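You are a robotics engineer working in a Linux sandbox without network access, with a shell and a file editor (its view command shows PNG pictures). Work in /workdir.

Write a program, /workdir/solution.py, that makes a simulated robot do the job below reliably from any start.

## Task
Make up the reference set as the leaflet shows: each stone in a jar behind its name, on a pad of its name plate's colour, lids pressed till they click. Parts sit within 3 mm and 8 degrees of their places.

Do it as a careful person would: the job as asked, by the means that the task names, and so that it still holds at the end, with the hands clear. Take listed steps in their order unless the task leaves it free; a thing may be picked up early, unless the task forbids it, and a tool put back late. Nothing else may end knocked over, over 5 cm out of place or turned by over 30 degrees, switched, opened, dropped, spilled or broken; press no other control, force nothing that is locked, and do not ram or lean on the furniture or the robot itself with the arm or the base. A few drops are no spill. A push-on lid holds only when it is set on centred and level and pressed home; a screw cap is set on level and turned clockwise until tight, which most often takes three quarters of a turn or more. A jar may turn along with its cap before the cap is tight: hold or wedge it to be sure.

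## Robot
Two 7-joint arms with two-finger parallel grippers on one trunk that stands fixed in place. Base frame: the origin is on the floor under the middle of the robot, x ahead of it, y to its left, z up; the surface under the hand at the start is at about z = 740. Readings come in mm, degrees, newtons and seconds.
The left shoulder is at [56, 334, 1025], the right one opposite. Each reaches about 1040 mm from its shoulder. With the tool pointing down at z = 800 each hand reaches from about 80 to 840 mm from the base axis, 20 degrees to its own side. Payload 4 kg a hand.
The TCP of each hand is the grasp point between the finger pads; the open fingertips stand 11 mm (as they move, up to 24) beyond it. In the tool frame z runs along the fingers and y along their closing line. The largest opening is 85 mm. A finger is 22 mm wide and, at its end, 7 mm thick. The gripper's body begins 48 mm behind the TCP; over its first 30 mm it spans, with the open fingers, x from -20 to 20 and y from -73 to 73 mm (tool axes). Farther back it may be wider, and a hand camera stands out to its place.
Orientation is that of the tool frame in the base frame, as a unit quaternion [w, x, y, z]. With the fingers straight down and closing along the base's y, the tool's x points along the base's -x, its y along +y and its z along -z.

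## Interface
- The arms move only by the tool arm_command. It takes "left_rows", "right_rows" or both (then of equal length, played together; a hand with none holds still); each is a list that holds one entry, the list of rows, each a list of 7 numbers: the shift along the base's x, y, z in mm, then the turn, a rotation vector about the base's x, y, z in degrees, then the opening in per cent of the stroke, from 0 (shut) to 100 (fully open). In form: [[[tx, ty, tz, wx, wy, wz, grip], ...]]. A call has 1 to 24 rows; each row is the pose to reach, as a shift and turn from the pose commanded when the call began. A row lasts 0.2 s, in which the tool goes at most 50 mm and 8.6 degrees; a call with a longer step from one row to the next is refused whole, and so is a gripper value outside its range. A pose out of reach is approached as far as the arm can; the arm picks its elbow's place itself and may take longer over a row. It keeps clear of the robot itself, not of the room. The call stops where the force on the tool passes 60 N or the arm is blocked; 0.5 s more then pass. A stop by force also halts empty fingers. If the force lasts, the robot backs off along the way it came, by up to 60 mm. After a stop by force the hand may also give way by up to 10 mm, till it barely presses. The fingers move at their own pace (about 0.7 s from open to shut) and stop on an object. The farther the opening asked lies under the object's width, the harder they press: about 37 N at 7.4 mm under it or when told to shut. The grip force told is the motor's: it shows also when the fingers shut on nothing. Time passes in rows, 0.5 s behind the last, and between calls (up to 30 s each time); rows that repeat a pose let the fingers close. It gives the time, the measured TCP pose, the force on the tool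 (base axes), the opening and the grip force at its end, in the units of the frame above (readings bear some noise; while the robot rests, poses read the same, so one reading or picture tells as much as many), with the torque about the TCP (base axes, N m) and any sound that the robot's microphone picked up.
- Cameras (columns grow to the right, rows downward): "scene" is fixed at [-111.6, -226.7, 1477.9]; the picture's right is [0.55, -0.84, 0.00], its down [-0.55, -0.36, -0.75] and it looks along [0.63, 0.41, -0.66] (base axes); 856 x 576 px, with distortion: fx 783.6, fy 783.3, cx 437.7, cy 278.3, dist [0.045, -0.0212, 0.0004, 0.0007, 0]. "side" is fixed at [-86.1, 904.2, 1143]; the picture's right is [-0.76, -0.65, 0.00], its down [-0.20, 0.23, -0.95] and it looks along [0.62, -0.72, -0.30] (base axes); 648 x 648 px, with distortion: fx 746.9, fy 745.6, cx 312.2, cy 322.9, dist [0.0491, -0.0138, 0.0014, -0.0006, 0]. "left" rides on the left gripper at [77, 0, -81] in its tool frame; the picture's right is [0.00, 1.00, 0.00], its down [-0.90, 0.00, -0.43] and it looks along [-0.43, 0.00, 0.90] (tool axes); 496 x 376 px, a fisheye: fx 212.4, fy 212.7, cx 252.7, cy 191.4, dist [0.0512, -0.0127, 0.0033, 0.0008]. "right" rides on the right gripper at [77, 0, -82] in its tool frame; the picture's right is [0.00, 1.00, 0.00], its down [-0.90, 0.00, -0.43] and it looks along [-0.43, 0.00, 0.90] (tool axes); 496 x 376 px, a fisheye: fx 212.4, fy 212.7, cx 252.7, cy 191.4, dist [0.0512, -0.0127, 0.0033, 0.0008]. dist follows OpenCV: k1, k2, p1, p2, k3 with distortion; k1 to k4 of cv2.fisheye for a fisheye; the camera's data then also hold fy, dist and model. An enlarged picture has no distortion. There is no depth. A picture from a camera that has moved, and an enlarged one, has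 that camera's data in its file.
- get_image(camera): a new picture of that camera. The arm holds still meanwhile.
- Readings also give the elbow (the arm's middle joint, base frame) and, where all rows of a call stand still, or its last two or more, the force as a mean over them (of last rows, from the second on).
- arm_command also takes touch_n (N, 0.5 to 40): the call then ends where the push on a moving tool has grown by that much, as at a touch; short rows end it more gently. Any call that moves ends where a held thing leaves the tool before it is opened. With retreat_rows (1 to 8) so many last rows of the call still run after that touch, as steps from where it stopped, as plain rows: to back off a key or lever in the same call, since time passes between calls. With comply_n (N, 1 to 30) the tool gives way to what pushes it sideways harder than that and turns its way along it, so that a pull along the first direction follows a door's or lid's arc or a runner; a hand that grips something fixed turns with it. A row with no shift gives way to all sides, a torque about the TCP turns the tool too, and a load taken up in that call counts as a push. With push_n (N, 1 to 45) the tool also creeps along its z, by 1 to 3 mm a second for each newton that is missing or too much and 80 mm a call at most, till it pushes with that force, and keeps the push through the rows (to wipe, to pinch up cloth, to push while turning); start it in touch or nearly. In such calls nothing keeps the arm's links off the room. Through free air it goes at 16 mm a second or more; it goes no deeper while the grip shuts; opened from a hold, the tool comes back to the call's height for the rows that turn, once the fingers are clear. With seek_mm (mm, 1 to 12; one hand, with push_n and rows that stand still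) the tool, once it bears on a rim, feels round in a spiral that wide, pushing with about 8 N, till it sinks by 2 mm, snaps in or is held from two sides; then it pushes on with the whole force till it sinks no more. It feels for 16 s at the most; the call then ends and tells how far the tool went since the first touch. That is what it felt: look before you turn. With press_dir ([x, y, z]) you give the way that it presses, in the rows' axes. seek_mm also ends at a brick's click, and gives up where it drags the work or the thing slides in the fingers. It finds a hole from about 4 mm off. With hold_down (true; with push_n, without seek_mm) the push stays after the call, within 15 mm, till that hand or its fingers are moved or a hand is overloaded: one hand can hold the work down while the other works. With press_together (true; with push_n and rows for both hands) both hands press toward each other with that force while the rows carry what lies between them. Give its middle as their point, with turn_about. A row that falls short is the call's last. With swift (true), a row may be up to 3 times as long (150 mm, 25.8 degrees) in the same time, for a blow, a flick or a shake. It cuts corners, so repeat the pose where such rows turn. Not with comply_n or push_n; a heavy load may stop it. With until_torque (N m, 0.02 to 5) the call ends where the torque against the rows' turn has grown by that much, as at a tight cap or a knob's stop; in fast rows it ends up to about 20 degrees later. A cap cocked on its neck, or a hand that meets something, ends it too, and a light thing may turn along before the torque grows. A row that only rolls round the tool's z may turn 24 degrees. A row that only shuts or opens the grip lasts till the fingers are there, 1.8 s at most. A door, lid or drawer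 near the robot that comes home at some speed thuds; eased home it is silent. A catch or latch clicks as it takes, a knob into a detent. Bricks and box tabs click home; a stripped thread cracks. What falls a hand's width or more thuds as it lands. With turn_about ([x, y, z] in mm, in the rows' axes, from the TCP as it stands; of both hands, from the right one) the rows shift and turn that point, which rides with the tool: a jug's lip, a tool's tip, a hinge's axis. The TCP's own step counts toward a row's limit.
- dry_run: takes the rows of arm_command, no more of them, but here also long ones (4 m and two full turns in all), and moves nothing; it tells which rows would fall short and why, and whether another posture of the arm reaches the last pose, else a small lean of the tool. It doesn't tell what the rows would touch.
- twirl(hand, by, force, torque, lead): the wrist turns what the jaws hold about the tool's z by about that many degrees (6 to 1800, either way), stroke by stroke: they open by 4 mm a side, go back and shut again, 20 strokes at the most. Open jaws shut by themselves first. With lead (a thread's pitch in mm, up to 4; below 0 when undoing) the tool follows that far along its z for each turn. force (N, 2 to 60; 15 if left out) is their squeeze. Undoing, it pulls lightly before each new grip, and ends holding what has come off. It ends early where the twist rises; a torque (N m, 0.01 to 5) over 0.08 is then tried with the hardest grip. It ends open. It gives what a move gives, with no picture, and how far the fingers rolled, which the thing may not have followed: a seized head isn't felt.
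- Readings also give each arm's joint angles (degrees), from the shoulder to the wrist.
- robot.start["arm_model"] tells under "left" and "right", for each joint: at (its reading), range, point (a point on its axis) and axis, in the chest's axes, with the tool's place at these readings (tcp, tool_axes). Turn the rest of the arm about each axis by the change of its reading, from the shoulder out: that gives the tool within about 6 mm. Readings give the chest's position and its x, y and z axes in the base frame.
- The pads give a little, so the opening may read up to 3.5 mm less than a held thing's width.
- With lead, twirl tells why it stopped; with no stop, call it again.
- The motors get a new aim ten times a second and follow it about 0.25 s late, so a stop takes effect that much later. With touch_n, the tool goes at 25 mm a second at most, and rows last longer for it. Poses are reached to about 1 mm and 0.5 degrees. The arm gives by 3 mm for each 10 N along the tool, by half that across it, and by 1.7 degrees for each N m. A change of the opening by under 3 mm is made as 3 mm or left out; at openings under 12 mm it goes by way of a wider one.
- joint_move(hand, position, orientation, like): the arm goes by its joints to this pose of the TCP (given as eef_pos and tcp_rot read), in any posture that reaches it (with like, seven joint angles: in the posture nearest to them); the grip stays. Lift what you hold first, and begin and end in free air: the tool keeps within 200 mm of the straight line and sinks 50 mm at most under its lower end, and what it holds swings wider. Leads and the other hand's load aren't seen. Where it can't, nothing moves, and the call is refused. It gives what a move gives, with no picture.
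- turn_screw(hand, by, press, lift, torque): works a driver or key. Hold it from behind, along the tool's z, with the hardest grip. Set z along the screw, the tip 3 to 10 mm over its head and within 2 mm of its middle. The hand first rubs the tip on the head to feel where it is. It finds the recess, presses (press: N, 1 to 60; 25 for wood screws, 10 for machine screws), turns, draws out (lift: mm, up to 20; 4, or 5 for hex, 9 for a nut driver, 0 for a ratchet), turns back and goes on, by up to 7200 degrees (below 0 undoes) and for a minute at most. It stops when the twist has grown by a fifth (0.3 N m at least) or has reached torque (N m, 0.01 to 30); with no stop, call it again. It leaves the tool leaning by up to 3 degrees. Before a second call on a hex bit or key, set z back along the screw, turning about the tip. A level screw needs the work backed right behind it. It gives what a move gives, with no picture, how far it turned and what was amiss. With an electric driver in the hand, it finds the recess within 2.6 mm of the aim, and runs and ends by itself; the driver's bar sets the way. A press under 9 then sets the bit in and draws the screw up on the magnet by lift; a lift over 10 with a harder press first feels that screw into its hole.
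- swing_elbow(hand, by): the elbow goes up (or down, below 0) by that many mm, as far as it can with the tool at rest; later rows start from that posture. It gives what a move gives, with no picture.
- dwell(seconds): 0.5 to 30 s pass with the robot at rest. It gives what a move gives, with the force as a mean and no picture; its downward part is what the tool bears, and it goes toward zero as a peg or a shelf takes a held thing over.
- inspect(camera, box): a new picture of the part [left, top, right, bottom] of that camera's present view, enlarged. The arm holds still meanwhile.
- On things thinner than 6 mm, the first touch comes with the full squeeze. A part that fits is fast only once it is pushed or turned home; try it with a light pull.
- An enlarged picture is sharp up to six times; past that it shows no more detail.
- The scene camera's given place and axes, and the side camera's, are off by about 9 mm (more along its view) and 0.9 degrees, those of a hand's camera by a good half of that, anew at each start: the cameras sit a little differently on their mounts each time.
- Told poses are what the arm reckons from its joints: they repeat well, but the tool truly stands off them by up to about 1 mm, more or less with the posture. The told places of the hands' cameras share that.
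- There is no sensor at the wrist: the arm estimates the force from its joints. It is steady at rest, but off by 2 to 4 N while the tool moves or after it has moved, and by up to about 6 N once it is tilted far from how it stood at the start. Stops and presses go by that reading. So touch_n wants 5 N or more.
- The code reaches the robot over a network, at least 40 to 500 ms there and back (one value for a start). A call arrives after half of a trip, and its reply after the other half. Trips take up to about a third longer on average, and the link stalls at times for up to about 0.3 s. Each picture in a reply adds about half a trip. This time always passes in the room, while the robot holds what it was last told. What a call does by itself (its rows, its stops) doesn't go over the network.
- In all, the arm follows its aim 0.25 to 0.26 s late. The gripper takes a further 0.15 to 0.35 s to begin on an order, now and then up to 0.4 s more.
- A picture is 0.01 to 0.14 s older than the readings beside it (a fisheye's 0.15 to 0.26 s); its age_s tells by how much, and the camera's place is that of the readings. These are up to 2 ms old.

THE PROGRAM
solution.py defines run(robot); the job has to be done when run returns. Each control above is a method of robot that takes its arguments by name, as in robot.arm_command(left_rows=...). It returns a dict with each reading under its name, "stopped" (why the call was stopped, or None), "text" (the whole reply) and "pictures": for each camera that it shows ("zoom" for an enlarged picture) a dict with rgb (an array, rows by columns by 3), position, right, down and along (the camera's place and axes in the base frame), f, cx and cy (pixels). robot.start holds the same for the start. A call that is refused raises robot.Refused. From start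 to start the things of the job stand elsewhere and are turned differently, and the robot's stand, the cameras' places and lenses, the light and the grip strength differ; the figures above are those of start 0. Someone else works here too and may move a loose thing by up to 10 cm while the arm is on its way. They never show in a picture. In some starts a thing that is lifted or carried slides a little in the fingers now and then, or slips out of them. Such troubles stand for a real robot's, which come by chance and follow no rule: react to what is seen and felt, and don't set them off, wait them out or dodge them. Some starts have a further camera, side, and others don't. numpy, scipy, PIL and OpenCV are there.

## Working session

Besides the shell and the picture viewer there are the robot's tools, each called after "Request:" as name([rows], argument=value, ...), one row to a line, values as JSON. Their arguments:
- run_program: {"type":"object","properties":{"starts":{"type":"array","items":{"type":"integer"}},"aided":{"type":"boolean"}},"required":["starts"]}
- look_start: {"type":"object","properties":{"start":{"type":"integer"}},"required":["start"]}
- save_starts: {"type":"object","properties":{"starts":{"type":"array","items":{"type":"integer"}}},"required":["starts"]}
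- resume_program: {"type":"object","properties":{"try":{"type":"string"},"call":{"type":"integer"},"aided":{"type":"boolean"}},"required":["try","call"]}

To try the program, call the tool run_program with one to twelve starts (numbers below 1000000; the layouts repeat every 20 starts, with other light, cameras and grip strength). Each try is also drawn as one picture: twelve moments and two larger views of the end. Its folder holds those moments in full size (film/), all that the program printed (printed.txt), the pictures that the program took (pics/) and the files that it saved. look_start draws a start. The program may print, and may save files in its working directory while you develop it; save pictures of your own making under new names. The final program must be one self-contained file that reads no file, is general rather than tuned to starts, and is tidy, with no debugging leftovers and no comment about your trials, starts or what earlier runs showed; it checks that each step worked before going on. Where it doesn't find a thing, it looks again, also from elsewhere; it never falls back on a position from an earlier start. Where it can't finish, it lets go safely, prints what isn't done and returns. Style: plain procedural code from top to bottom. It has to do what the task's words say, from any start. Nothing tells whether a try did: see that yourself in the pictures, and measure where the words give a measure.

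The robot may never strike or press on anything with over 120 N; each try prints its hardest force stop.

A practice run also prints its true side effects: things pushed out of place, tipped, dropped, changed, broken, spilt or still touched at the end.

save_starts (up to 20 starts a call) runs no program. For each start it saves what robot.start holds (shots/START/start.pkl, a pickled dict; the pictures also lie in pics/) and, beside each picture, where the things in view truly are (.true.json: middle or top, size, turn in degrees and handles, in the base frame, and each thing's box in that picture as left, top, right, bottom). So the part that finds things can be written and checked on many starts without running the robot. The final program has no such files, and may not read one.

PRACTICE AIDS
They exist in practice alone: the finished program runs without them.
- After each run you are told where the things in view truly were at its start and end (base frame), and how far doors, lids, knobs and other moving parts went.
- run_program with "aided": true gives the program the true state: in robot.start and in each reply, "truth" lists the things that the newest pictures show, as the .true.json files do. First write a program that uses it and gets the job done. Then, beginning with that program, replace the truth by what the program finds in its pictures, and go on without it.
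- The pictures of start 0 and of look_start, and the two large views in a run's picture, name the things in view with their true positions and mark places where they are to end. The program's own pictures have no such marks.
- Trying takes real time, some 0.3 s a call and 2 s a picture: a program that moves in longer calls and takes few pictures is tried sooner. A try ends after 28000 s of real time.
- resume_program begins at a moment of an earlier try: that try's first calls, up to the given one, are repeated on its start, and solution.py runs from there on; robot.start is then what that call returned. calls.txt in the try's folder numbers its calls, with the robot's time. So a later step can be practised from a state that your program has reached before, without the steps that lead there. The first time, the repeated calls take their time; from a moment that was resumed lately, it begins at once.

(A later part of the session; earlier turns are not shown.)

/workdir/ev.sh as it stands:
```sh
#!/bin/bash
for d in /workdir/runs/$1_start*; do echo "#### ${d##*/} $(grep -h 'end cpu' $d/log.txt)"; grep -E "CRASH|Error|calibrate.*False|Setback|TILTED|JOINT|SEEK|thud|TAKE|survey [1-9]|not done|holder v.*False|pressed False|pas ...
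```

```bash
cd /workdir; ./ev.sh 020
```

```text
#### 020_start20 793.1 #529 end cpu 24
214.1 #136 : the left hand was stopped: stopped in row 6 (left hand): the held thing left the tool; the commanded pose is now the measure
397.7 #260 : the left hand was stopped: stopped in row 4 (left hand): the held thing left the tool; the commanded pose is now the measure
#### 020_start22 876.0 #555 end cpu 27
229.2 #136 : the left hand was stopped: stopped in row 5 (left hand): the held thing left the tool; the commanded pose is now the measure
260.3 #158 : the jar is not where it was seen
517.0 #330  TAKE OUT [532.01 169.53  83.17]
781.0 #503 survey 1
#### 020_start23 699.0 #492 end cpu 23
288.8 #199 : the fingers did not get a steady hold of the black pad
346.1 #241    TILTED [('jar pad', [640.0, 176.0, 781.0], 4)]
414.6 #292  TAKE OUT [640.92 307.44  78.47]
693.7 #490 : no lid is in sight and in reach
699.0 #492 PRINT AGATE: not done, lacks lid
#### 020_start24 517.4 #303 end cpu 13
3.8 #3 JOINT MOVE {'hand': 'left', 'position': [450.0, 560.0, 1030.0], 'orientation': [5.660422177630505e-17, -0.38138305664385436, 0.9244170942301914
18.2 #14 JOINT MOVE {'hand': 'left', 'position': [450.0, 560.0, 1030.0], 'orientation': [5.660422177630505e-17, -0.38138305664385436, 0.92441709423019
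138.2 #88 JOINT MOVE {'hand': 'left', 'position': [450.0, 560.0, 1030.0], 'orientation': [5.660422177630505e-17, -0.38138305664385436, 0.9244170942301
172.7 #113 JOINT MOVE {'hand': 'left', 'position': [450.0, 560.0, 1030.0], 'orientation': [5.660422177630505e-17, -0.38138305664385436, 0.924417094230
360.6 #241 : the left hand fell short
364.0 #243 JOINT MOVE {'hand': 'left', 'position': [450.0, 560.0, 1030.0], 'orientation': [5.660422177630505e-17, -0.38138305664385436, 0.924417094230
370.6 #245 : the left hand fell short
373.9 #247 JOINT MOVE {'hand': 'left', 'position': [450.0, 560.0, 1030.0], 'orientation': [5.660422177630505e-17, -0.38138305664385436, 0.924417094230
380.6 #249 : the left hand fell short
384.1 #251 JOINT MOVE {'hand': 'left', 'position': [450.0, 560.0, 1030.0], 'orientation': [5.660422177630505e-17, -0.38138305664385436, 0.924417094230
390.6 #253 : the left hand fell short
394.0 #255 JOINT MOVE {'hand': 'left', 'position': [450.0, 560.0, 1030.0], 'orientation': [5.660422177630505e-17, -0.38138305664385436, 0.924417094230
400.5 #257 : the left hand fell short
403.9 #259 JOINT MOVE {'hand': 'left', 'position': [450.0, 560.0, 1030.0], 'orientation': [5.660422177630505e-17, -0.38138305664385436, 0.924417094230
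#### 020_start25 674.6 #476 end cpu 21
275.3 #189    TILTED [('jar pad', [577.0, 59.0, 780.0], 6)]
#### 020_start26 671.8 #487 end cpu 24
588.5 #435 survey 1
#### 020_start27 511.9 #303 end cpu 15
3.7 #3 JOINT MOVE {'hand': 'left', 'position': [450.0, 560.0, 1030.0], 'orientation': [5.660422177630505e-17, -0.38138305664385436, 0.9244170942301914
19.0 #14 JOINT MOVE {'hand': 'left', 'position': [450.0, 560.0, 1030.0], 'orientation': [5.660422177630505e-17, -0.38138305664385436, 0.92441709423019
144.8 #88 JOINT MOVE {'hand': 'left', 'position': [450.0, 560.0, 1030.0], 'orientation': [5.660422177630505e-17, -0.38138305664385436, 0.9244170942301
180.2 #114 JOINT MOVE {'hand': 'left', 'position': [450.0, 560.0, 1030.0], 'orientation': [5.660422177630505e-17, -0.38138305664385436, 0.924417094230
384.0 #246 : the left hand fell short
387.5 #248 JOINT MOVE {'hand': 'left', 'position': [450.0, 560.0, 1030.0], 'orientation': [5.660422177630505e-17, -0.38138305664385436, 0.924417094230
394.5 #250 : the left hand fell short
398.0 #252 JOINT MOVE {'hand': 'left', 'position': [450.0, 560.0, 1030.0], 'orientation': [5.660422177630505e-17, -0.38138305664385436, 0.924417094230
405.3 #254 : the left hand fell short
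408.8 #256 JOINT MOVE {'hand': 'left', 'position': [450.0, 560.0, 1030.0], 'orientation': [5.660422177630505e-17, -0.38138305664385436, 0.924417094230
415.9 #258 : the left hand fell short
419.3 #260 JOINT MOVE {'hand': 'left', 'position': [450.0, 560.0, 1030.0], 'orientation': [5.660422177630505e-17, -0.38138305664385436, 0.924417094230
426.4 #262 : the left hand fell short
429.9 #264 JOINT MOVE {'hand': 'left', 'position': [450.0, 560.0, 1030.0], 'orientation': [5.660422177630505e-17, -0.38138305664385436, 0.924417094230
#### 020_start28 763.1 #505 end cpu 24
157.2 #93    holder v28 False 0 [0. 0. 0.]
670.1 #451 survey 1
#### 020_start29 719.1 #480 end cpu 22
148.5 #88 : the jar is not where it was seen
#### 020_start37 712.6 #478 end cpu 21
```

```bash
cd /workdir/src; wc -l *.py; cat p1_head.py p2_motion.py
```

```text
  160 aid_task.py
   97 dev.py
   37 off.py
   27 off2.py
  127 p1_head.py
  218 p2_motion.py
  235 p3_camera.py
  175 p4_parts.py
  505 p5_task.py
   10 padstat.py
   17 t1.py
   17 t10.py
   14 t11.py
   19 t12.py
    9 t13.py
   14 t14.py
    8 t15.py
   13 t16.py
   17 t2.py
   14 t3.py
   11 t4.py
   37 t5.py
   40 t6.py
    9 t7.py
   26 t8.py
   23 t9.py
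 1879 total
"""Makes up the gemstone reference set in the leaflet's order: jars, pads, stones, lids.

Lengths are in mm and angles in degrees. A pose is [x, y, z, yaw, pitch, roll] of the TCP, with the
fingers straight down at zero pitch and roll. Heights of parts are counted from the table.
"""
from functools import lru_cache
from types import SimpleNamespace

import cv2
import numpy as np
from scipy.optimize import least_squares
from scipy.spatial.transform import Rotation

HANDS = ('left', 'right')
SIDE = {'left': 1, 'right': -1}
SHOULDER = {'left': np.array([56., 334.]), 'right': np.array([56., -334.])}
PARKING = {'left': np.array([450., 560.]), 'right': np.array([480., -480.])}
FINGERS_DOWN = Rotation.from_euler('y', 180, degrees=True)
STROKE = 85.
# How far the fingertips stand beyond the TCP, against the opening.
TIP_REACH = ([0, 16, 32, 40, 45, 55, 70, 85], [24.2, 24.3, 23.4, 22.6, 22., 20.2, 16.4, 10.9])
HIGH = 290.
# A hand's camera rides this far behind and above the TCP.
EYE_BEHIND, EYE_ABOVE = 77., 81.
# How far a hand camera is likely to sit off its given place and axes.
MOUNT_PLAY = np.array([4, 4, 8, 0.5, 0.5, 0.5])

# The holder's frame: x runs from JADE to AGATE, y away from the name plates.
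HOLDER_SIZE = (270., 90., 25.)
SLOT_X = (-99., -33., 33., 99.)
POCKET_Y, POCKET_RADIUS = 10., 20.5
PLATE_Y, PLATE_SIZE, PLATE_TOP = -29.07, (48., 15.), 25.75
PLATE_SHADE = (1, -1, 1, -1)
HOLDER_TINT = np.array([0.03, 0.15])
LEAFLET_WIDTH, LEAFLET_HEIGHT, LEAFLET_DEPTH, LEAFLET_SLOPE = 420., 265., 215., np.radians(61)

STEPS = (('jar',) * 4,
         ('white pad', 'black pad', 'white pad', 'black pad'),
         ('jade', 'amber', 'lapis', 'agate'),
         ('lid',) * 4)

# Radius and height of the circular edges that show on each round part.
RINGS = {'jar': ((16.5, 22), (16.5, 5), (20, 5), (20, 16), (22.4, 16), (20, 0)),
         'pad': ((16, 21.5), (12.2, 20.5), (13, 22), (11.5, 18), (16, 0)),
         'lid': ((22.8, 21.5), (20.4, 8.5), (23, 8.5), (20.4, 21.3), (23, 0))}

# The fingers come down `margin` wider than the part, with their tips to `hold` above its underside, and shut
# in stages to `squeezes` under its width. Its underside has to pass the `rim`, is let go at `release`,
# and ends at `seat`.
HANDLING = {'jar': dict(margin=14, hold=9, squeezes=(8,), rim=25, release=14, seat=16),
            'pad': dict(margin=14, hold=9, squeezes=(1, 4), rim=38, release=30, seat=20),
            'stone': dict(margin=11, hold=1, squeezes=(4,), rim=43, release=39.5, seat=38),
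            'lid': dict(margin=14, hold=7, squeezes=(8,), rim=38, release=31, seat=32)}


def part_kind(family, length, width, height, tint=(0, 0)):
    """The tint is the part's log ratios of red and blue to green, less those of the table."""
    return SimpleNamespace(family=family, length=length, width=width, height=height, tint=np.array(tint),
                           **HANDLING[family])


KINDS = {'jar': part_kind('jar', 45, 45, 22),
         'white pad': part_kind('pad', 32, 32, 22),
         'black pad': part_kind('pad', 32, 32, 22),
         'jade': part_kind('stone', 22, 17, 12, (-0.3, -0.2)),
         'amber': part_kind('stone', 21, 19, 13, (0.43, -0.93)),
         'lapis': part_kind('stone', 20, 20, 11, (-0.09, 0.63)),
         'agate': part_kind('stone', 22, 16, 12, (0.76, -0.15)),
         'lid': part_kind('lid', 46, 46, 24)}

# All that the program has found out so far; begin() fills it.
world = SimpleNamespace()


class Setback(Exception):
    """A step didn't go as planned and has to be looked at again."""


# ---------------------------------------------------------------- geometry

def heading(yaw):
    return np.array([np.cos(np.radians(yaw)), np.sin(np.radians(yaw))])


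def wrap(angle, period=360):
    return (angle + period / 2) % period - period / 2


def distance(a, b):
    return float(np.hypot(a[0] - b[0], a[1] - b[1]))


def from_frame(points, frame):
    """Takes points from a level frame [x, y, yaw] to the base frame."""
    points = np.array(points, float)
    c, s = heading(frame[2])
    points[..., :2] = points[..., :2] @ np.array([[c, s], [-s, c]]) + frame[:2]
    return points


def into_frame(points, frame):
    points = np.array(points, float)
    c, s = heading(frame[2])
    points[..., :2] = (points[..., :2] - frame[:2]) @ np.array([[c, -s], [s, c]])
    return points


def slot_place(slot):
    return from_frame([SLOT_X[slot], POCKET_Y], world.holder)


def stack_top(slot):
    """The height of what has been built up in a slot."""
    return max([0] + [KINDS[step[slot]].seat + KINDS[step[slot]].height for step in STEPS[:world.layers[slot]]])


def tip_reach(gap):
    return float(np.interp(gap, *TIP_REACH))


def attitude(pose):
    return Rotation.from_euler('ZYX', pose[3:], degrees=True) * FINGERS_DOWN


def pose_at(hand, place, height, yaw):
    return np.array([place[0], place[1], world.arms[hand].table + height, yaw, 0., 0.])


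# ---------------------------------------------------------------- moving the arms

def reading(hand, name):
    return world.readings[f'{hand}_{name}']


def measured_pose(hand, near_yaw):
    w, x, y, z = reading(hand, 'tcp_rot')
    angles = (Rotation.from_quat([x, y, z, w]) * FINGERS_DOWN.inv()).as_euler('ZYX', degrees=True)
    angles[0] = near_yaw + wrap(angles[0] - near_yaw)
    return np.r_[reading(hand, 'eef_pos'), angles]


def rows_for(hand, poses):
    arm = world.arms[hand]
    back = attitude(arm.aim).inv()
    rows = [np.r_[pose[:3] - arm.aim[:3], (attitude(pose) * back).as_rotvec(degrees=True), arm.grip].tolist()
            for pose in poses]
    return {f'{hand}_rows': [rows]}


def command(hand, poses, **options):
    """Plays the poses as one call and keeps track of where the arm is aiming afterwards."""
    arm = world.arms[hand]
    reply = world.robot.arm_command(**rows_for(hand, poses), **options)
    world.readings.update(reply)
    world.clicked |= 'snap' in reply['text']
    arm.pose = measured_pose(hand, (arm.aim[3] + poses[-1][3]) / 2)
    error = arm.pose - poses[-1]
    arm.aim = poses[-1] + np.where((np.abs(error) > 1.5) | bool(reply['stopped']), error, 0.2 * error)
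    return reply


def move(hand, goal, step=40., **options):
    """Goes to the pose in a straight line; returns why it was stopped, or None."""
    while True:
        start = world.arms[hand].aim
        span = goal - start
        count = int(np.ceil(max(np.linalg.norm(span[:3]) / step, np.linalg.norm(span[3:]) / 8, 1)))
        poses = [start + span * (i + 1) / count for i in range(min(count, 20))]
        reply = command(hand, poses + poses[-1:] * 2, **options)
        if reply['stopped'] or count <= 20:
            return reply['stopped']
        if np.abs(world.arms[hand].pose - poses[-1]).max() > 10:
            return 'out of reach'


def go(hand, goal):
    """A move through free air, which has to arrive."""
    for _ in range(2):
        stopped = move(hand, goal)
        if stopped:
            raise Setback(f'the {hand} hand was stopped: {stopped}')
        if np.abs(world.arms[hand].pose - goal).max() < 1.5:
            return
    if np.abs(world.arms[hand].pose - goal).max() > 10:
        raise Setback(f'the {hand} hand fell short')


def at_height(hand, height):
    goal = world.arms[hand].aim.copy()
    goal[2] = world.arms[hand].table + height
    return goal


def height_of(hand):
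    return world.arms[hand].pose[2] - world.arms[hand].table


def lower(hand, goal):
    """Goes down gently till the goal or a touch that lasts; returns how far short of the goal it ended."""
    arm = world.arms[hand]
    for _ in range(4):
        before = arm.pose[2]
        move(hand, goal, step=3., touch_n=6.)
        if arm.pose[2] - goal[2] < 3 or before - arm.pose[2] < 0.8:
            break
    return arm.pose[2] - goal[2]


def set_gap(hand, gap):
    """Moves the fingers. A soft part may quiver between them and halt them, and then the order is repeated."""
    arm = world.arms[hand]
    arm.grip = float(np.clip(100 * gap / STROKE, 0, 100))
    for _ in range(4):
        if not command(hand, [arm.aim] * 3)['stopped']:
            break
    return reading(hand, 'finger_gap')


def azimuth(hand, place):
    dx, dy = place[:2] - SHOULDER[hand]
    return np.degrees(np.arctan2(dy, dx))


def wrist_yaws(hand, place, yaw, period):
    """All yaws equal to this one, up to the period, that the wrist can take at the place."""
    return [y for y in wrap(yaw, period) + np.arange(-360, 361, period)
            if 15 <= SIDE[hand] * (y - azimuth(hand, place)) <= 265]


def easy_yaw(hand, place):
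    """The yaw nearest to straight ahead that the wrist can take at the place."""
    return SIDE[hand] * max(0., SIDE[hand] * azimuth(hand, place) + 15)


def reach_at(height):
    return np.sqrt(733. ** 2 - (height + 25) ** 2)


def reaches(hand, place):
    return distance(place, SHOULDER[hand]) < reach_at(90) and place[0] > 200


def pulled_in(hand, place, height):
    """The nearest place that the hand reaches with ease at this height: neither at full stretch nor cramped."""
    radius = np.clip(distance(place, SHOULDER[hand]), 170 + 0.8 * height, reach_at(height) - 15)
    return SHOULDER[hand] + radius * heading(azimuth(hand, place))


def hand_points(pose, gap):
    """Points on the outside of the fingers, the gripper, the wrist and the camera."""
    tip, half = tip_reach(gap), gap / 2
    outline = [(tip, half), (tip, half + 7), (tip - 18, half + 9), (tip - 34, half + 16), (-30, 58), (-48, 73)]
    points = [(x, side * y, z) for z, y in outline for x in (-11, 0, 11) for side in (-1, 1)]
    points += [(x, y, z) for x in (-20, 20) for y in (-73, -35, 0, 35, 73) for z in (-48, -78)]
    points += [(x, y, z) for x in (58, 105) for y in (-20, 20) for z in (-68, -110)]
    points += [(*(radius * heading(a)), z) for a in range(0, 360, 30) for radius, z in ((50, -80), (65, -140))]
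    points += [(110, y, -145) for y in (-45, 0, 45)]
    return attitude(pose).apply(points) + pose[:3]


def leaflet_room(points):
    """Least distance of the points, with z counted from the table, from the leaflet and its stand."""
    if world.leaflet is None:
        return np.inf
    back, along, up = into_frame(points, world.leaflet).T
    return np.max([up * np.cos(LEAFLET_SLOPE) - back * np.sin(LEAFLET_SLOPE), back - LEAFLET_DEPTH,
                   np.abs(along) - LEAFLET_WIDTH / 2, up - LEAFLET_HEIGHT], 0).min()


def room(points, apart_from=None):
    """Least distance of the points from all that stands on the table, but for one part or slot."""
    posts = [(part.place, part.radius, part.top) for part in world.parts if part is not apart_from]
    posts += [(slot_place(slot), 23, stack_top(slot)) for slot in range(4) if slot != apart_from]
    rooms = [np.maximum(np.linalg.norm(points[:, :2] - place, axis=1) - radius, points[:, 2] - top).min()
             for place, radius, top in posts]
    if not isinstance(apart_from, int):
        x, y, z = into_frame(points, world.holder).T
        rooms.append(np.max([np.abs(x) - HOLDER_SIZE[0] / 2, np.abs(y) - HOLDER_SIZE[1] / 2,
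                             z - HOLDER_SIZE[2]], 0).min())
    return min(rooms + [leaflet_room(points) - 8])


def yaw_room(hand, place, height, gap, yaw, apart_from):
    """Ranks a yaw by the room that it leaves round the hand, then by how little the wrist has to turn."""
    points = hand_points(np.array([place[0], place[1], height, yaw, 0, 0]), gap)
    return min(room(points, apart_from), 14.) - 0.005 * abs(yaw - world.arms[hand].aim[3])


def travel(hand, goal):
    """Rises, crosses over, round the leaflet if need be, and comes down to the goal."""
    arm = world.arms[hand]
    start, end = arm.aim.copy(), goal.copy()
    start[2] = end[2] = max(start[2], goal[2])
    if start[2] > arm.aim[2] + 3:
        start[:2] = pulled_in(hand, start, start[2] - arm.table)
        if distance(start, arm.aim) > 1 and height_of(hand) < 85:
            go(hand, at_height(hand, 90))
    if end[2] > goal[2] + 3:
        end[:2] = pulled_in(hand, end, end[2] - arm.table)

    def room_on_way(a, b):
        return min(leaflet_room(hand_points(pose - [0, 0, arm.table, 0, 0, 0], STROKE * arm.grip / 100))
                   for pose in np.linspace(a, b, 25))

    way = [start, end]
    if world.leaflet is not None:
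        enough = min(20, room_on_way(start, start) - 2, room_on_way(end, end) - 2)
        for back in (50, 100, 150, 200, 250):
            if room_on_way(*way[len(way) // 2 - 1:len(way) // 2 + 1]) > enough:
                break
            shift = np.r_[-back * heading(world.leaflet[2]), 0, 0, 0, 0]
            way = [start, start + shift, end + shift, end]
    for pose in way + [goal]:
        if np.abs(pose - arm.aim).max() > 0.5:
            go(hand, pose)


def wound_up(hand):
    """Tells if the shoulder has swung round into a posture from which it soon meets its limits."""
    angles = reading(hand, 'joint angles')
    return abs(angles[0]) > 120 or angles[1] < 0


def park(hand):
    pose = pose_at(hand, PARKING[hand], HIGH, easy_yaw(hand, PARKING[hand]))
    travel(hand, pose)
    if wound_up(hand):
        world.readings.update(world.robot.joint_move(hand=hand, position=pose[:3].tolist(),
                                                     orientation=np.roll(attitude(pose).as_quat(), 1).tolist(),
                                                     like=list(world.robot.start[f'{hand}_joint angles'])))
        world.arms[hand].aim = world.arms[hand].pose = measured_pose(hand, pose[3])


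def parked(hand):
    return distance(world.arms[hand].aim, PARKING[hand]) < 10


def take_turn(hand):
    """Gets the other arm out of this one's way, and this one into an easy posture."""
    other = HANDS[1 - HANDS.index(hand)]
    if not parked(other):
        park(other)
    if wound_up(hand):
        park(hand)
```

```bash
cd /workdir/src; cat p5_task.py
```

```text
# ---------------------------------------------------------------- looking round

def scan(hand):
    """A picture of all the table that the camera shows steeply from where the hand is."""
    pose, height = world.arms[hand].pose, height_of(hand) + EYE_ABOVE
    return look(hand, np.r_[pose[:2] + (0.13 * height - EYE_BEHIND) * heading(pose[3]), 12], 0.52 * height)


def safe_spot(hand, place, height, yaw):
    """The place, or the next best one that is within reach and keeps the hand off the trunk and the leaflet."""
    spot = pulled_in(hand, np.maximum(place, [280, -np.inf]), height)
    while leaflet_room(hand_points(np.r_[spot, height, yaw, 0, 0], STROKE)) < 25:
        spot -= 10 * heading(world.leaflet[2])
    return spot


def hover(hand, place, height, yaw=None):
    """Brings the camera over the place, with the wrist near this yaw where reach and leaflet allow."""
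    wanted = world.arms[hand].aim[3] if yaw is None else yaw
    choices = []
    for yaw in wrist_yaws(hand, place, wanted, 15):
        ideal = place[:2] + EYE_BEHIND * heading(yaw)
        spot = safe_spot(hand, ideal, height, yaw)
        choices.append((distance(spot, ideal) + 0.15 * abs(wrap(yaw - wanted)), *spot, yaw))
    _, x, y, yaw = min(choices)
    travel(hand, pose_at(hand, (x, y), height, yaw))


def nearest_hand(place):
    return min(HANDS, key=lambda hand: distance(place, SHOULDER[hand]))


def note_parts(view):
    """Brings the list of loose parts up to date. A clear jar is easily missed, so it is given a close look first."""
    found = find_parts(view)
    kept = []
    for part in world.parts:
        same = [new for new in found if distance(new.place, part.place) < 15]
        if same and (same[0].name == part.name or part.checked and {part.name, same[0].name} == {'jar', 'lid'}):
            found = [new for new in found if new is not same[0]]
            part.place = same[0].place
            kept.append(part)
        elif not same and (part.name == 'jar' and not part.doubts or not plain_view(view, np.r_[part.place, 10])):
            kept.append(part)
    world.parts = kept + found


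def look_round(hand, place):
    take_turn(hand)
    hover(hand, place, 210)
    note_parts(scan(hand))


def survey():
    """Pictures of the whole table from high up; each round takes them from other places than the last."""
    wide, turn = ((0, 0), (1, 180), (-1, 0), (0, 180))[world.surveys % 4]
    world.surveys += 1
    views = []
    for hand, (outer, inner) in (('right', (-250, -10)), ('left', (480, 230))):
        take_turn(hand)
        outer, near, far = outer + SIDE[hand] * 70 * wide, 470 - 0.5 * turn, 645 - 0.5 * turn
        for place in ((near, outer), (far, outer), (far, inner), (near, inner)):
            place = pulled_in(hand, np.array(place), HIGH)
            travel(hand, pose_at(hand, place, HIGH, easy_yaw(hand, place) + SIDE[hand] * turn))
            views.append(scan(hand))
        colours = []
        for view in views[-4:]:
            grid = level_grid(camera_of(view)[1], 200, 4, 0)
            colours.append(sample(view.colour, project(view, grid))[clear_of_hand(view, grid)])
        if world.arms[hand].table_colour is None:
            world.arms[hand].table_colour = np.median(np.vstack(colours), 0)
    return views


def find_holder(hand, around):
    """Looks for the holder round a place, from two sides if need be; tells if it is there."""
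    take_turn(hand)
    for turn in (0, 120):
        hover(hand, around, 230, world.arms[hand].aim[3] + turn)
        fit = search_holder(scan(hand), around, 120, range(0, 360, 3))
        if fit.plates >= 3:
            world.holder = fit.holder
            return True
    return False


def holder_in_place(hand, slot):
    """Measures the holder's frame again, round the slot; tells if it is still where it was."""
    view = look(hand, np.r_[slot_place(slot), HOLDER_SIZE[2]], 95)
    fit = fit_holder(view, world.holder, world.arms[hand].mount, (4, 2, 1))
    shift = distance(from_frame([SLOT_X[slot], POCKET_Y], fit.holder), slot_place(slot))
    if fit.plates == 0:
        return (np.abs(misfit(fit.match, world.holder, world.arms[hand].mount)) < 1.2).sum() > 70
    if shift < 2.5 * fit.plates:
        world.holder = fit.holder
    return shift < 2.5 * fit.plates


def follow_holder(hand):
    if not find_holder(hand, world.holder):
        raise Setback('the holder is not in sight')


# ---------------------------------------------------------------- getting ready

def begin(robot):
    world.robot, world.readings, world.arms = robot, dict(robot.start), {}
    for hand in HANDS:
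        pose, picture = measured_pose(hand, 0), robot.start['pictures'][hand]
        axes = axes_of(picture)
        world.arms[hand] = SimpleNamespace(aim=pose.copy(), pose=pose, grip=100., held=None, table=740.,
                                           table_colour=None, lens=picture, mount=np.zeros(6), calibrated=False,
                                           eye=axes @ (picture['position'] - pose[:3]),
                                           eye_axes=attitude(pose).inv().apply(axes))
    world.holder = world.leaflet = world.chart = None
    world.parts, world.missing, world.layers, world.surveys, world.clicked = [], set(), [0] * 4, 0, False


def calibrate(hand):
    """Finds how the camera sits on the hand by looking at the holder from all sides, near and far."""
    take_turn(hand)
    views = []
    for turn, height, *offset in ((20, 200, 10, 50), (20, 120, 25, -30), (100, 120, 100, 30), (100, 200, 10, -60),
                                  (180, 200, 140, -50), (180, 120, 100, 30), (260, 120, 25, -30), (260, 200, 120, 60)):
        yaw = azimuth(hand, world.holder) + SIDE[hand] * turn
        travel(hand, pose_at(hand, safe_spot(hand, from_frame(offset, [*world.holder[:2], yaw]), height, yaw), height, yaw))
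        views.append(look(hand, np.r_[world.holder[:2], HOLDER_SIZE[2]], 140 if height > 150 else 110))
    return fit_mount(hand, views)


def feel_height(hand):
    """Touches the holder's top to learn the table's height as this arm reckons it."""
    arm = world.arms[hand]
    spot = min((from_frame([x, 34], world.holder) for x in (-66, 0, 66)),
               key=lambda spot: distance(spot, SHOULDER[hand]))
    if not reaches(hand, spot):
        return
    top = HOLDER_SIZE[2] + tip_reach(0)
    arm.grip = 0.
    travel(hand, pose_at(hand, spot, top + 20, best_yaw(hand, spot, top, 0, world.holder[2], 180, 0)))
    short = lower(hand, at_height(hand, top - 12))
    rise = height_of(hand) - top
    arm.grip = 100.
    go(hand, at_height(hand, 90))
    if short > 1.5 and abs(rise) > 2:
        arm.table += rise
        arm.mount[:3] += arm.eye_axes @ [0, 0, -rise]


def get_ready():
    """Finds the leaflet and the holder, calibrates both cameras and lists the loose parts."""
    views = []
    for _ in range(4):
        views += survey()
        chart = map_table(views)
        world.leaflet = find_leaflet(chart)
        if world.leaflet is None:
            continue
        weight = blurred((chart.holder & ~behind_leaflet(chart.grid)).astype(np.float32), 12)
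        around = chart.grid[weight == weight.max()][0]
        if find_holder(nearest_hand(around), around):
            break
    else:
        raise Setback('the leaflet or the holder is not in sight')
    for hand in sorted(HANDS, key=lambda hand: distance(world.holder, SHOULDER[hand])):
        for _ in range(3):
            if calibrate(hand):
                break
            follow_holder(hand)
        else:
            raise Setback(f'the {hand} camera could not be calibrated')
        feel_height(hand)
    world.chart = map_table(views)
    for view in views:
        note_parts(view)


# ---------------------------------------------------------------- picking up and putting down

def best_yaw(hand, place, height, gap, yaw, period, apart_from):
    return max(wrist_yaws(hand, place, yaw, period),
               key=lambda yaw: yaw_room(hand, place, height, gap, yaw, apart_from))


def symmetry(kind):
    """The least turn after which the fingers meet the part in the same way."""
    return 180 if kind.length > kind.width else 10


def measure(view, kind, place, base, least=0.225):
    """The level frame of such a part near the place, with its underside at that height; None if there is none."""
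    if kind.family == 'stone':
        frame, error = fit_stone(view, kind, place, base)
        return frame if error < 0.5 and distance(frame, place) < 14 else None
    centre, score = fit_rings(view, RINGS[kind.family], place, base, 9, 0.3)
    return np.r_[centre, 0] if score > least else None


def look_at(hand, kind, place, base):
    return look(hand, np.r_[place[:2], base + kind.height / 2], kind.length / 2 + 14)


def examine(hand, part):
    """Gives a loose part a close look; returns its frame if it is there and is what it was taken for."""
    name = part.name
    view = look_at(hand, KINDS[name], part.place, 0)
    if name in ('jar', 'lid'):
        part.name = max(('jar', 'lid'), key=lambda name: fit_rings(view, RINGS[name], part.place, 0, 9, 0.3)[1])
    frame = measure(view, KINDS[part.name], part.place, 0)
    if frame is None:
        part.name = name
        part.doubts += 1
        look_round(hand, part.place)
        raise Setback(f'the {name} is not where it was seen')
    part.place, part.checked = frame[:2], True
    return frame


def holding(hand):
    arm = world.arms[hand]
    return reading(hand, 'finger_force') > 0.6 and reading(hand, 'finger_gap') > STROKE * arm.grip / 100 - 1.5


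def grip(hand, name, frame, base):
    """Comes down round a part that stands at this frame and height, and shuts the fingers on it."""
    arm, kind = world.arms[hand], KINDS[name]
    opening = STROKE * arm.grip / 100
    yaw = arm.aim[3] + (wrap(frame[2] - arm.aim[3], 180) if symmetry(kind) == 180 else 0)
    go(hand, pose_at(hand, frame, base + kind.height + 8 + tip_reach(kind.width), yaw))
    if lower(hand, pose_at(hand, frame, base + kind.hold + tip_reach(kind.width), yaw)) > 3:
        raise Setback(f'the fingers met something on their way down to the {name}')
    gaps = [set_gap(hand, kind.width - squeeze) for squeeze in kind.squeezes + kind.squeezes[-1:]]
    if not holding(hand) or gaps[-1] > kind.width + 2.5 or abs(gaps[-1] - gaps[-2]) > 1.3:
        set_gap(hand, opening)
        raise Setback(f'the fingers did not get a steady hold of the {name}')
    arm.held = SimpleNamespace(name=name, below=height_of(hand) - base,
                               offset=np.array([into_frame(frame[:2], arm.pose[[0, 1, 3]])[0], 0]))


def pick_up(hand, part, name):
    arm, kind = world.arms[hand], KINDS[name]
    take_turn(hand)
    arm.grip = 100 * (kind.width + kind.margin) / STROKE
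    height, gap = kind.hold + tip_reach(kind.width), kind.width + kind.margin
    hover(hand, part.place, 210, best_yaw(hand, part.place, height, gap, 0, 10, part))
    note_parts(scan(hand))
    if not any(other is part for other in world.parts):
        raise Setback(f'the {name} is not where it was seen')
    yaw = best_yaw(hand, part.place, height, gap, 0, 10, part)
    for _ in range(3):
        travel(hand, pose_at(hand, part.place, 90, yaw))
        frame = examine(hand, part)
        if part.name != name:
            raise Setback(f'what looked like a {name} is a {part.name}')
        yaw = best_yaw(hand, part.place, height, gap, frame[2], symmetry(kind), part)
        if distance(frame, arm.pose) < 4 and abs(yaw - arm.aim[3]) < 12:
            break
    grip(hand, name, frame, 0)
    world.parts = [other for other in world.parts if other is not part]


def carry(hand, place, yaw):
    """Takes the held part over a place, with its underside a little above all that stands on the table."""
    arm = world.arms[hand]
    height = 12 + arm.held.below + max(HOLDER_SIZE[2], *(stack_top(slot) for slot in range(4)))
    go(hand, at_height(hand, max(height, height_of(hand))))
    travel(hand, pose_at(hand, place, height, yaw))
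    if not holding(hand):
        raise Setback(f'the {arm.held.name} is no longer in the hand')


def let_go(hand):
    arm = world.arms[hand]
    set_gap(hand, KINDS[arm.held.name].width + 8)
    arm.held = None
    go(hand, at_height(hand, max(105, height_of(hand))))


def free_spot(near, hands):
    """The nearest place on the table with room all round that these hands reach."""
    chart = world.chart
    spots = chart.grid[::4, ::4][cv2.blur(chart.table.astype(np.float32), (25, 25))[::4, ::4] > 0.95]
    spots = [spot for spot in spots if all(distance(spot, SHOULDER[hand]) < reach_at(130) for hand in hands)]
    if not spots:
        raise Setback('there is no free place on the table')
    return min(spots, key=lambda spot: distance(spot, near) - 20 * min(room(spot[None]), 60)
               - 20 * min(leaflet_room(spot[None]), 120))[:2]


def put_down(hand, spot):
    """Sets the held part on the table."""
    arm = world.arms[hand]
    name, below = arm.held.name, arm.held.below
    carry(hand, spot, best_yaw(hand, spot, below, KINDS[name].width + 8, 0, 10, None))
    go(hand, at_height(hand, below + 27))
    if lower(hand, at_height(hand, below - 0.5)) > 10.5:
        look_round(hand, spot)
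        raise Setback(f'something is in the way of the {name}')
    let_go(hand)
    world.parts.append(new_part(name, spot))
    world.parts[-1].checked = True
    return world.parts[-1]


# ---------------------------------------------------------------- building up the set

def check_hold(hand):
    """Measures where a jar or lid lies between the fingers; they hide too much of the smaller parts for that."""
    arm = world.arms[hand]
    kind, base, tool = KINDS[arm.held.name], height_of(hand) - arm.held.below, arm.pose[[0, 1, 3]]
    if kind.family in ('jar', 'lid'):
        frame = measure(look_at(hand, kind, tool, base), kind, tool, base, 0.18)
        if frame is not None:
            arm.held.offset = into_frame(frame[:2], tool)


def slot_yaw(hand, kind, slot):
    """The yaw for working in a slot: with room for the fingers, and the name plates in the camera's sight."""
    place, height = slot_place(slot), kind.seat + kind.hold + tip_reach(kind.width)
    in_sight = world.holder[2] + 90 - 40 * np.sign(SLOT_X[slot])
    return max(wrist_yaws(hand, place, world.holder[2], symmetry(kind)),
               key=lambda yaw: yaw_room(hand, place, height, kind.width + 8, yaw, slot) + 4 * heading(yaw - in_sight)[0])


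def seat(hand, slot):
    """Lowers the held part into its slot and lets go once it is down."""
    arm = world.arms[hand]
    held, kind = arm.held, KINDS[arm.held.name]
    for _ in range(3):
        if not reaches(hand, slot_place(slot)):
            break
        carry(hand, slot_place(slot), slot_yaw(hand, kind, slot))
        if not holder_in_place(hand, slot):
            follow_holder(hand)
            continue
        check_hold(hand)
        yaw = arm.aim[3] + wrap(world.holder[2] - arm.aim[3], symmetry(kind))
        place = from_frame(-held.offset, [*slot_place(slot), yaw])
        go(hand, pose_at(hand, place, kind.rim + 4 + held.below, yaw))
        short = lower(hand, pose_at(hand, place, kind.release + held.below, yaw))
        if 4.5 < short < kind.rim - kind.release + 2 and holding(hand) and kind.family in ('jar', 'lid'):
            command(hand, [arm.aim] * 2, push_n=8, seek_mm=3)
            short = lower(hand, at_height(hand, kind.release + held.below))
        if not holding(hand) or short <= 4.5 and holder_in_place(hand, slot):
            let_go(hand)
            return
    raise Setback(f'the {held.name} would not go into its place')


def see_seated(hand, name, slot):
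    """The frame of the part in its slot, seen from straight above; None if it isn't there."""
    kind = KINDS[name]
    for turn in (0, 90):
        hover(hand, slot_place(slot), 105, world.arms[hand].aim[3] + turn)
        if not holder_in_place(hand, slot):
            follow_holder(hand)
            continue
        frame = measure(look_at(hand, kind, slot_place(slot), kind.seat), kind, slot_place(slot), kind.seat)
        if frame is not None:
            return frame
    return None


def sits_right(name, frame, slot):
    askew = abs(wrap(frame[2] - world.holder[2], 180)) if symmetry(KINDS[name]) == 180 else 0
    return distance(frame, slot_place(slot)) < 2.2 and askew < 5


def press_lid(hand, slot):
    """Presses on the middle of the lid with shut fingers, harder and harder, till it clicks."""
    arm, place = world.arms[hand], slot_place(slot)
    top = KINDS['lid'].seat + KINDS['lid'].height + tip_reach(0)
    set_gap(hand, 0)
    travel(hand, pose_at(hand, place, top + 12, best_yaw(hand, place, top, 0, 0, 10, slot)))
    short = lower(hand, at_height(hand, top - 3.5))
    for force in (20, 30, 38, 45):
        if world.clicked or not 1.2 < short < 8:
            break
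        command(hand, [arm.aim] * 5, push_n=force)
    go(hand, at_height(hand, 105))
    return world.clicked


def take_out(hand, name, frame, slot):
    """Grips a part again that sits badly in its slot."""
    arm, kind = world.arms[hand], KINDS[name]
    set_gap(hand, kind.width + 8)
    base = max(kind.seat, kind.release)
    yaw = best_yaw(hand, frame, base + kind.hold + tip_reach(kind.width), kind.width + 8, frame[2], symmetry(kind), slot)
    travel(hand, pose_at(hand, frame, 105, yaw))
    grip(hand, name, frame, base)
    arm.held.below += base - kind.seat


def hands_for(*places):
    return [hand for hand in HANDS if all(reaches(hand, place) for place in places)]


def choose_part(name, slot):
    """The most promising part of this name; those that only one hand reaches go first, to where it reaches."""
    if not any(part.name == name and not part.doubts for part in world.parts):
        for view in survey():
            note_parts(view)
    parts = [part for part in world.parts if hands_for(part.place)
             and (part.name == name or {part.name, name} == {'jar', 'lid'} and not part.checked)]
    if not parts:
        raise Setback(f'no {name} is in sight and in reach')
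    return min(parts, key=lambda part: (part.doubts, part.name != name, not hands_for(part.place, slot_place(slot)),
                                        len(hands_for(part.place)), distance(part.place, slot_place(slot))))


def fetch(name, slot):
    """Picks up a part with a hand that reaches the slot, passing it over by way of the table if need be."""
    part = choose_part(name, slot)
    if not hands_for(part.place, slot_place(slot)):
        hand = nearest_hand(part.place)
        spot = free_spot(part.place, HANDS)
        look_round(hand, spot)
        pick_up(hand, part, name)
        part = put_down(hand, free_spot(spot, HANDS))
    hands = hands_for(part.place, slot_place(slot))
    if not hands:
        raise Setback('neither hand reaches the holder')
    hand = min(hands, key=parked)
    pick_up(hand, part, name)
    return hand


def put_in(name, slot):
    """Fits a part in its slot and makes sure of it. One that got away may have fallen into place by itself."""
    hand, frame = min(hands_for(slot_place(slot)) or HANDS, key=parked), None
    if name in world.missing:
        take_turn(hand)
        frame = see_seated(hand, name, slot)
    world.clicked = False
    if frame is None:
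        hand = fetch(name, slot)
        seat(hand, slot)
        frame = see_seated(hand, name, slot)
    for _ in range(4):
        if frame is None:
            break
        if press_lid(hand, slot) if name == 'lid' else sits_right(name, frame, slot):
            world.layers[slot] += 1
            return
        take_out(hand, name, frame, slot)
        seat(hand, slot)
        frame = see_seated(hand, name, slot)
    world.missing.add(name)
    look_round(hand, slot_place(slot))
    raise Setback(f'the {name} is not in its place')


def recover():
    """After a setback: sets down what a hand still holds, backs off and looks at where it happened."""
    for hand in HANDS:
        arm = world.arms[hand]
        place = arm.pose[:2].copy()
        if arm.held:
            set_gap(hand, STROKE * arm.grip / 100)
            if holding(hand):
                put_down(hand, free_spot(place, [hand]))
                continue
            world.missing.add(arm.held.name)
            let_go(hand)
        elif height_of(hand) < 85:
            go(hand, at_height(hand, 105))
        else:
            continue
        if world.chart:
            look_round(hand, place)


def persevere(tries, job, *arguments):
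    """Tries a job again after each setback; tells if it got done."""
    for attempt in range(tries):
        try:
            if attempt:
                recover()
            job(*arguments)
            return True
        except (Setback, world.robot.Refused) as setback:
            print(f'Setback: {setback}')
    return False


def withdraw():
    recover()
    for hand in HANDS:
        world.arms[hand].grip = 100.
        park(hand)


def run(robot):
    begin(robot)
    if persevere(2, get_ready):
        for step in STEPS:
            if not all([persevere(8, put_in, name, slot) for slot, name in enumerate(step)]):
                break
    persevere(3, withdraw)
    for slot, layers in enumerate(world.layers):
        missing = ', '.join(step[slot] for step in STEPS[layers:])
        print(f'{STEPS[2][slot].upper()}:', f'not done, lacks {missing}' if missing else 'done')
```

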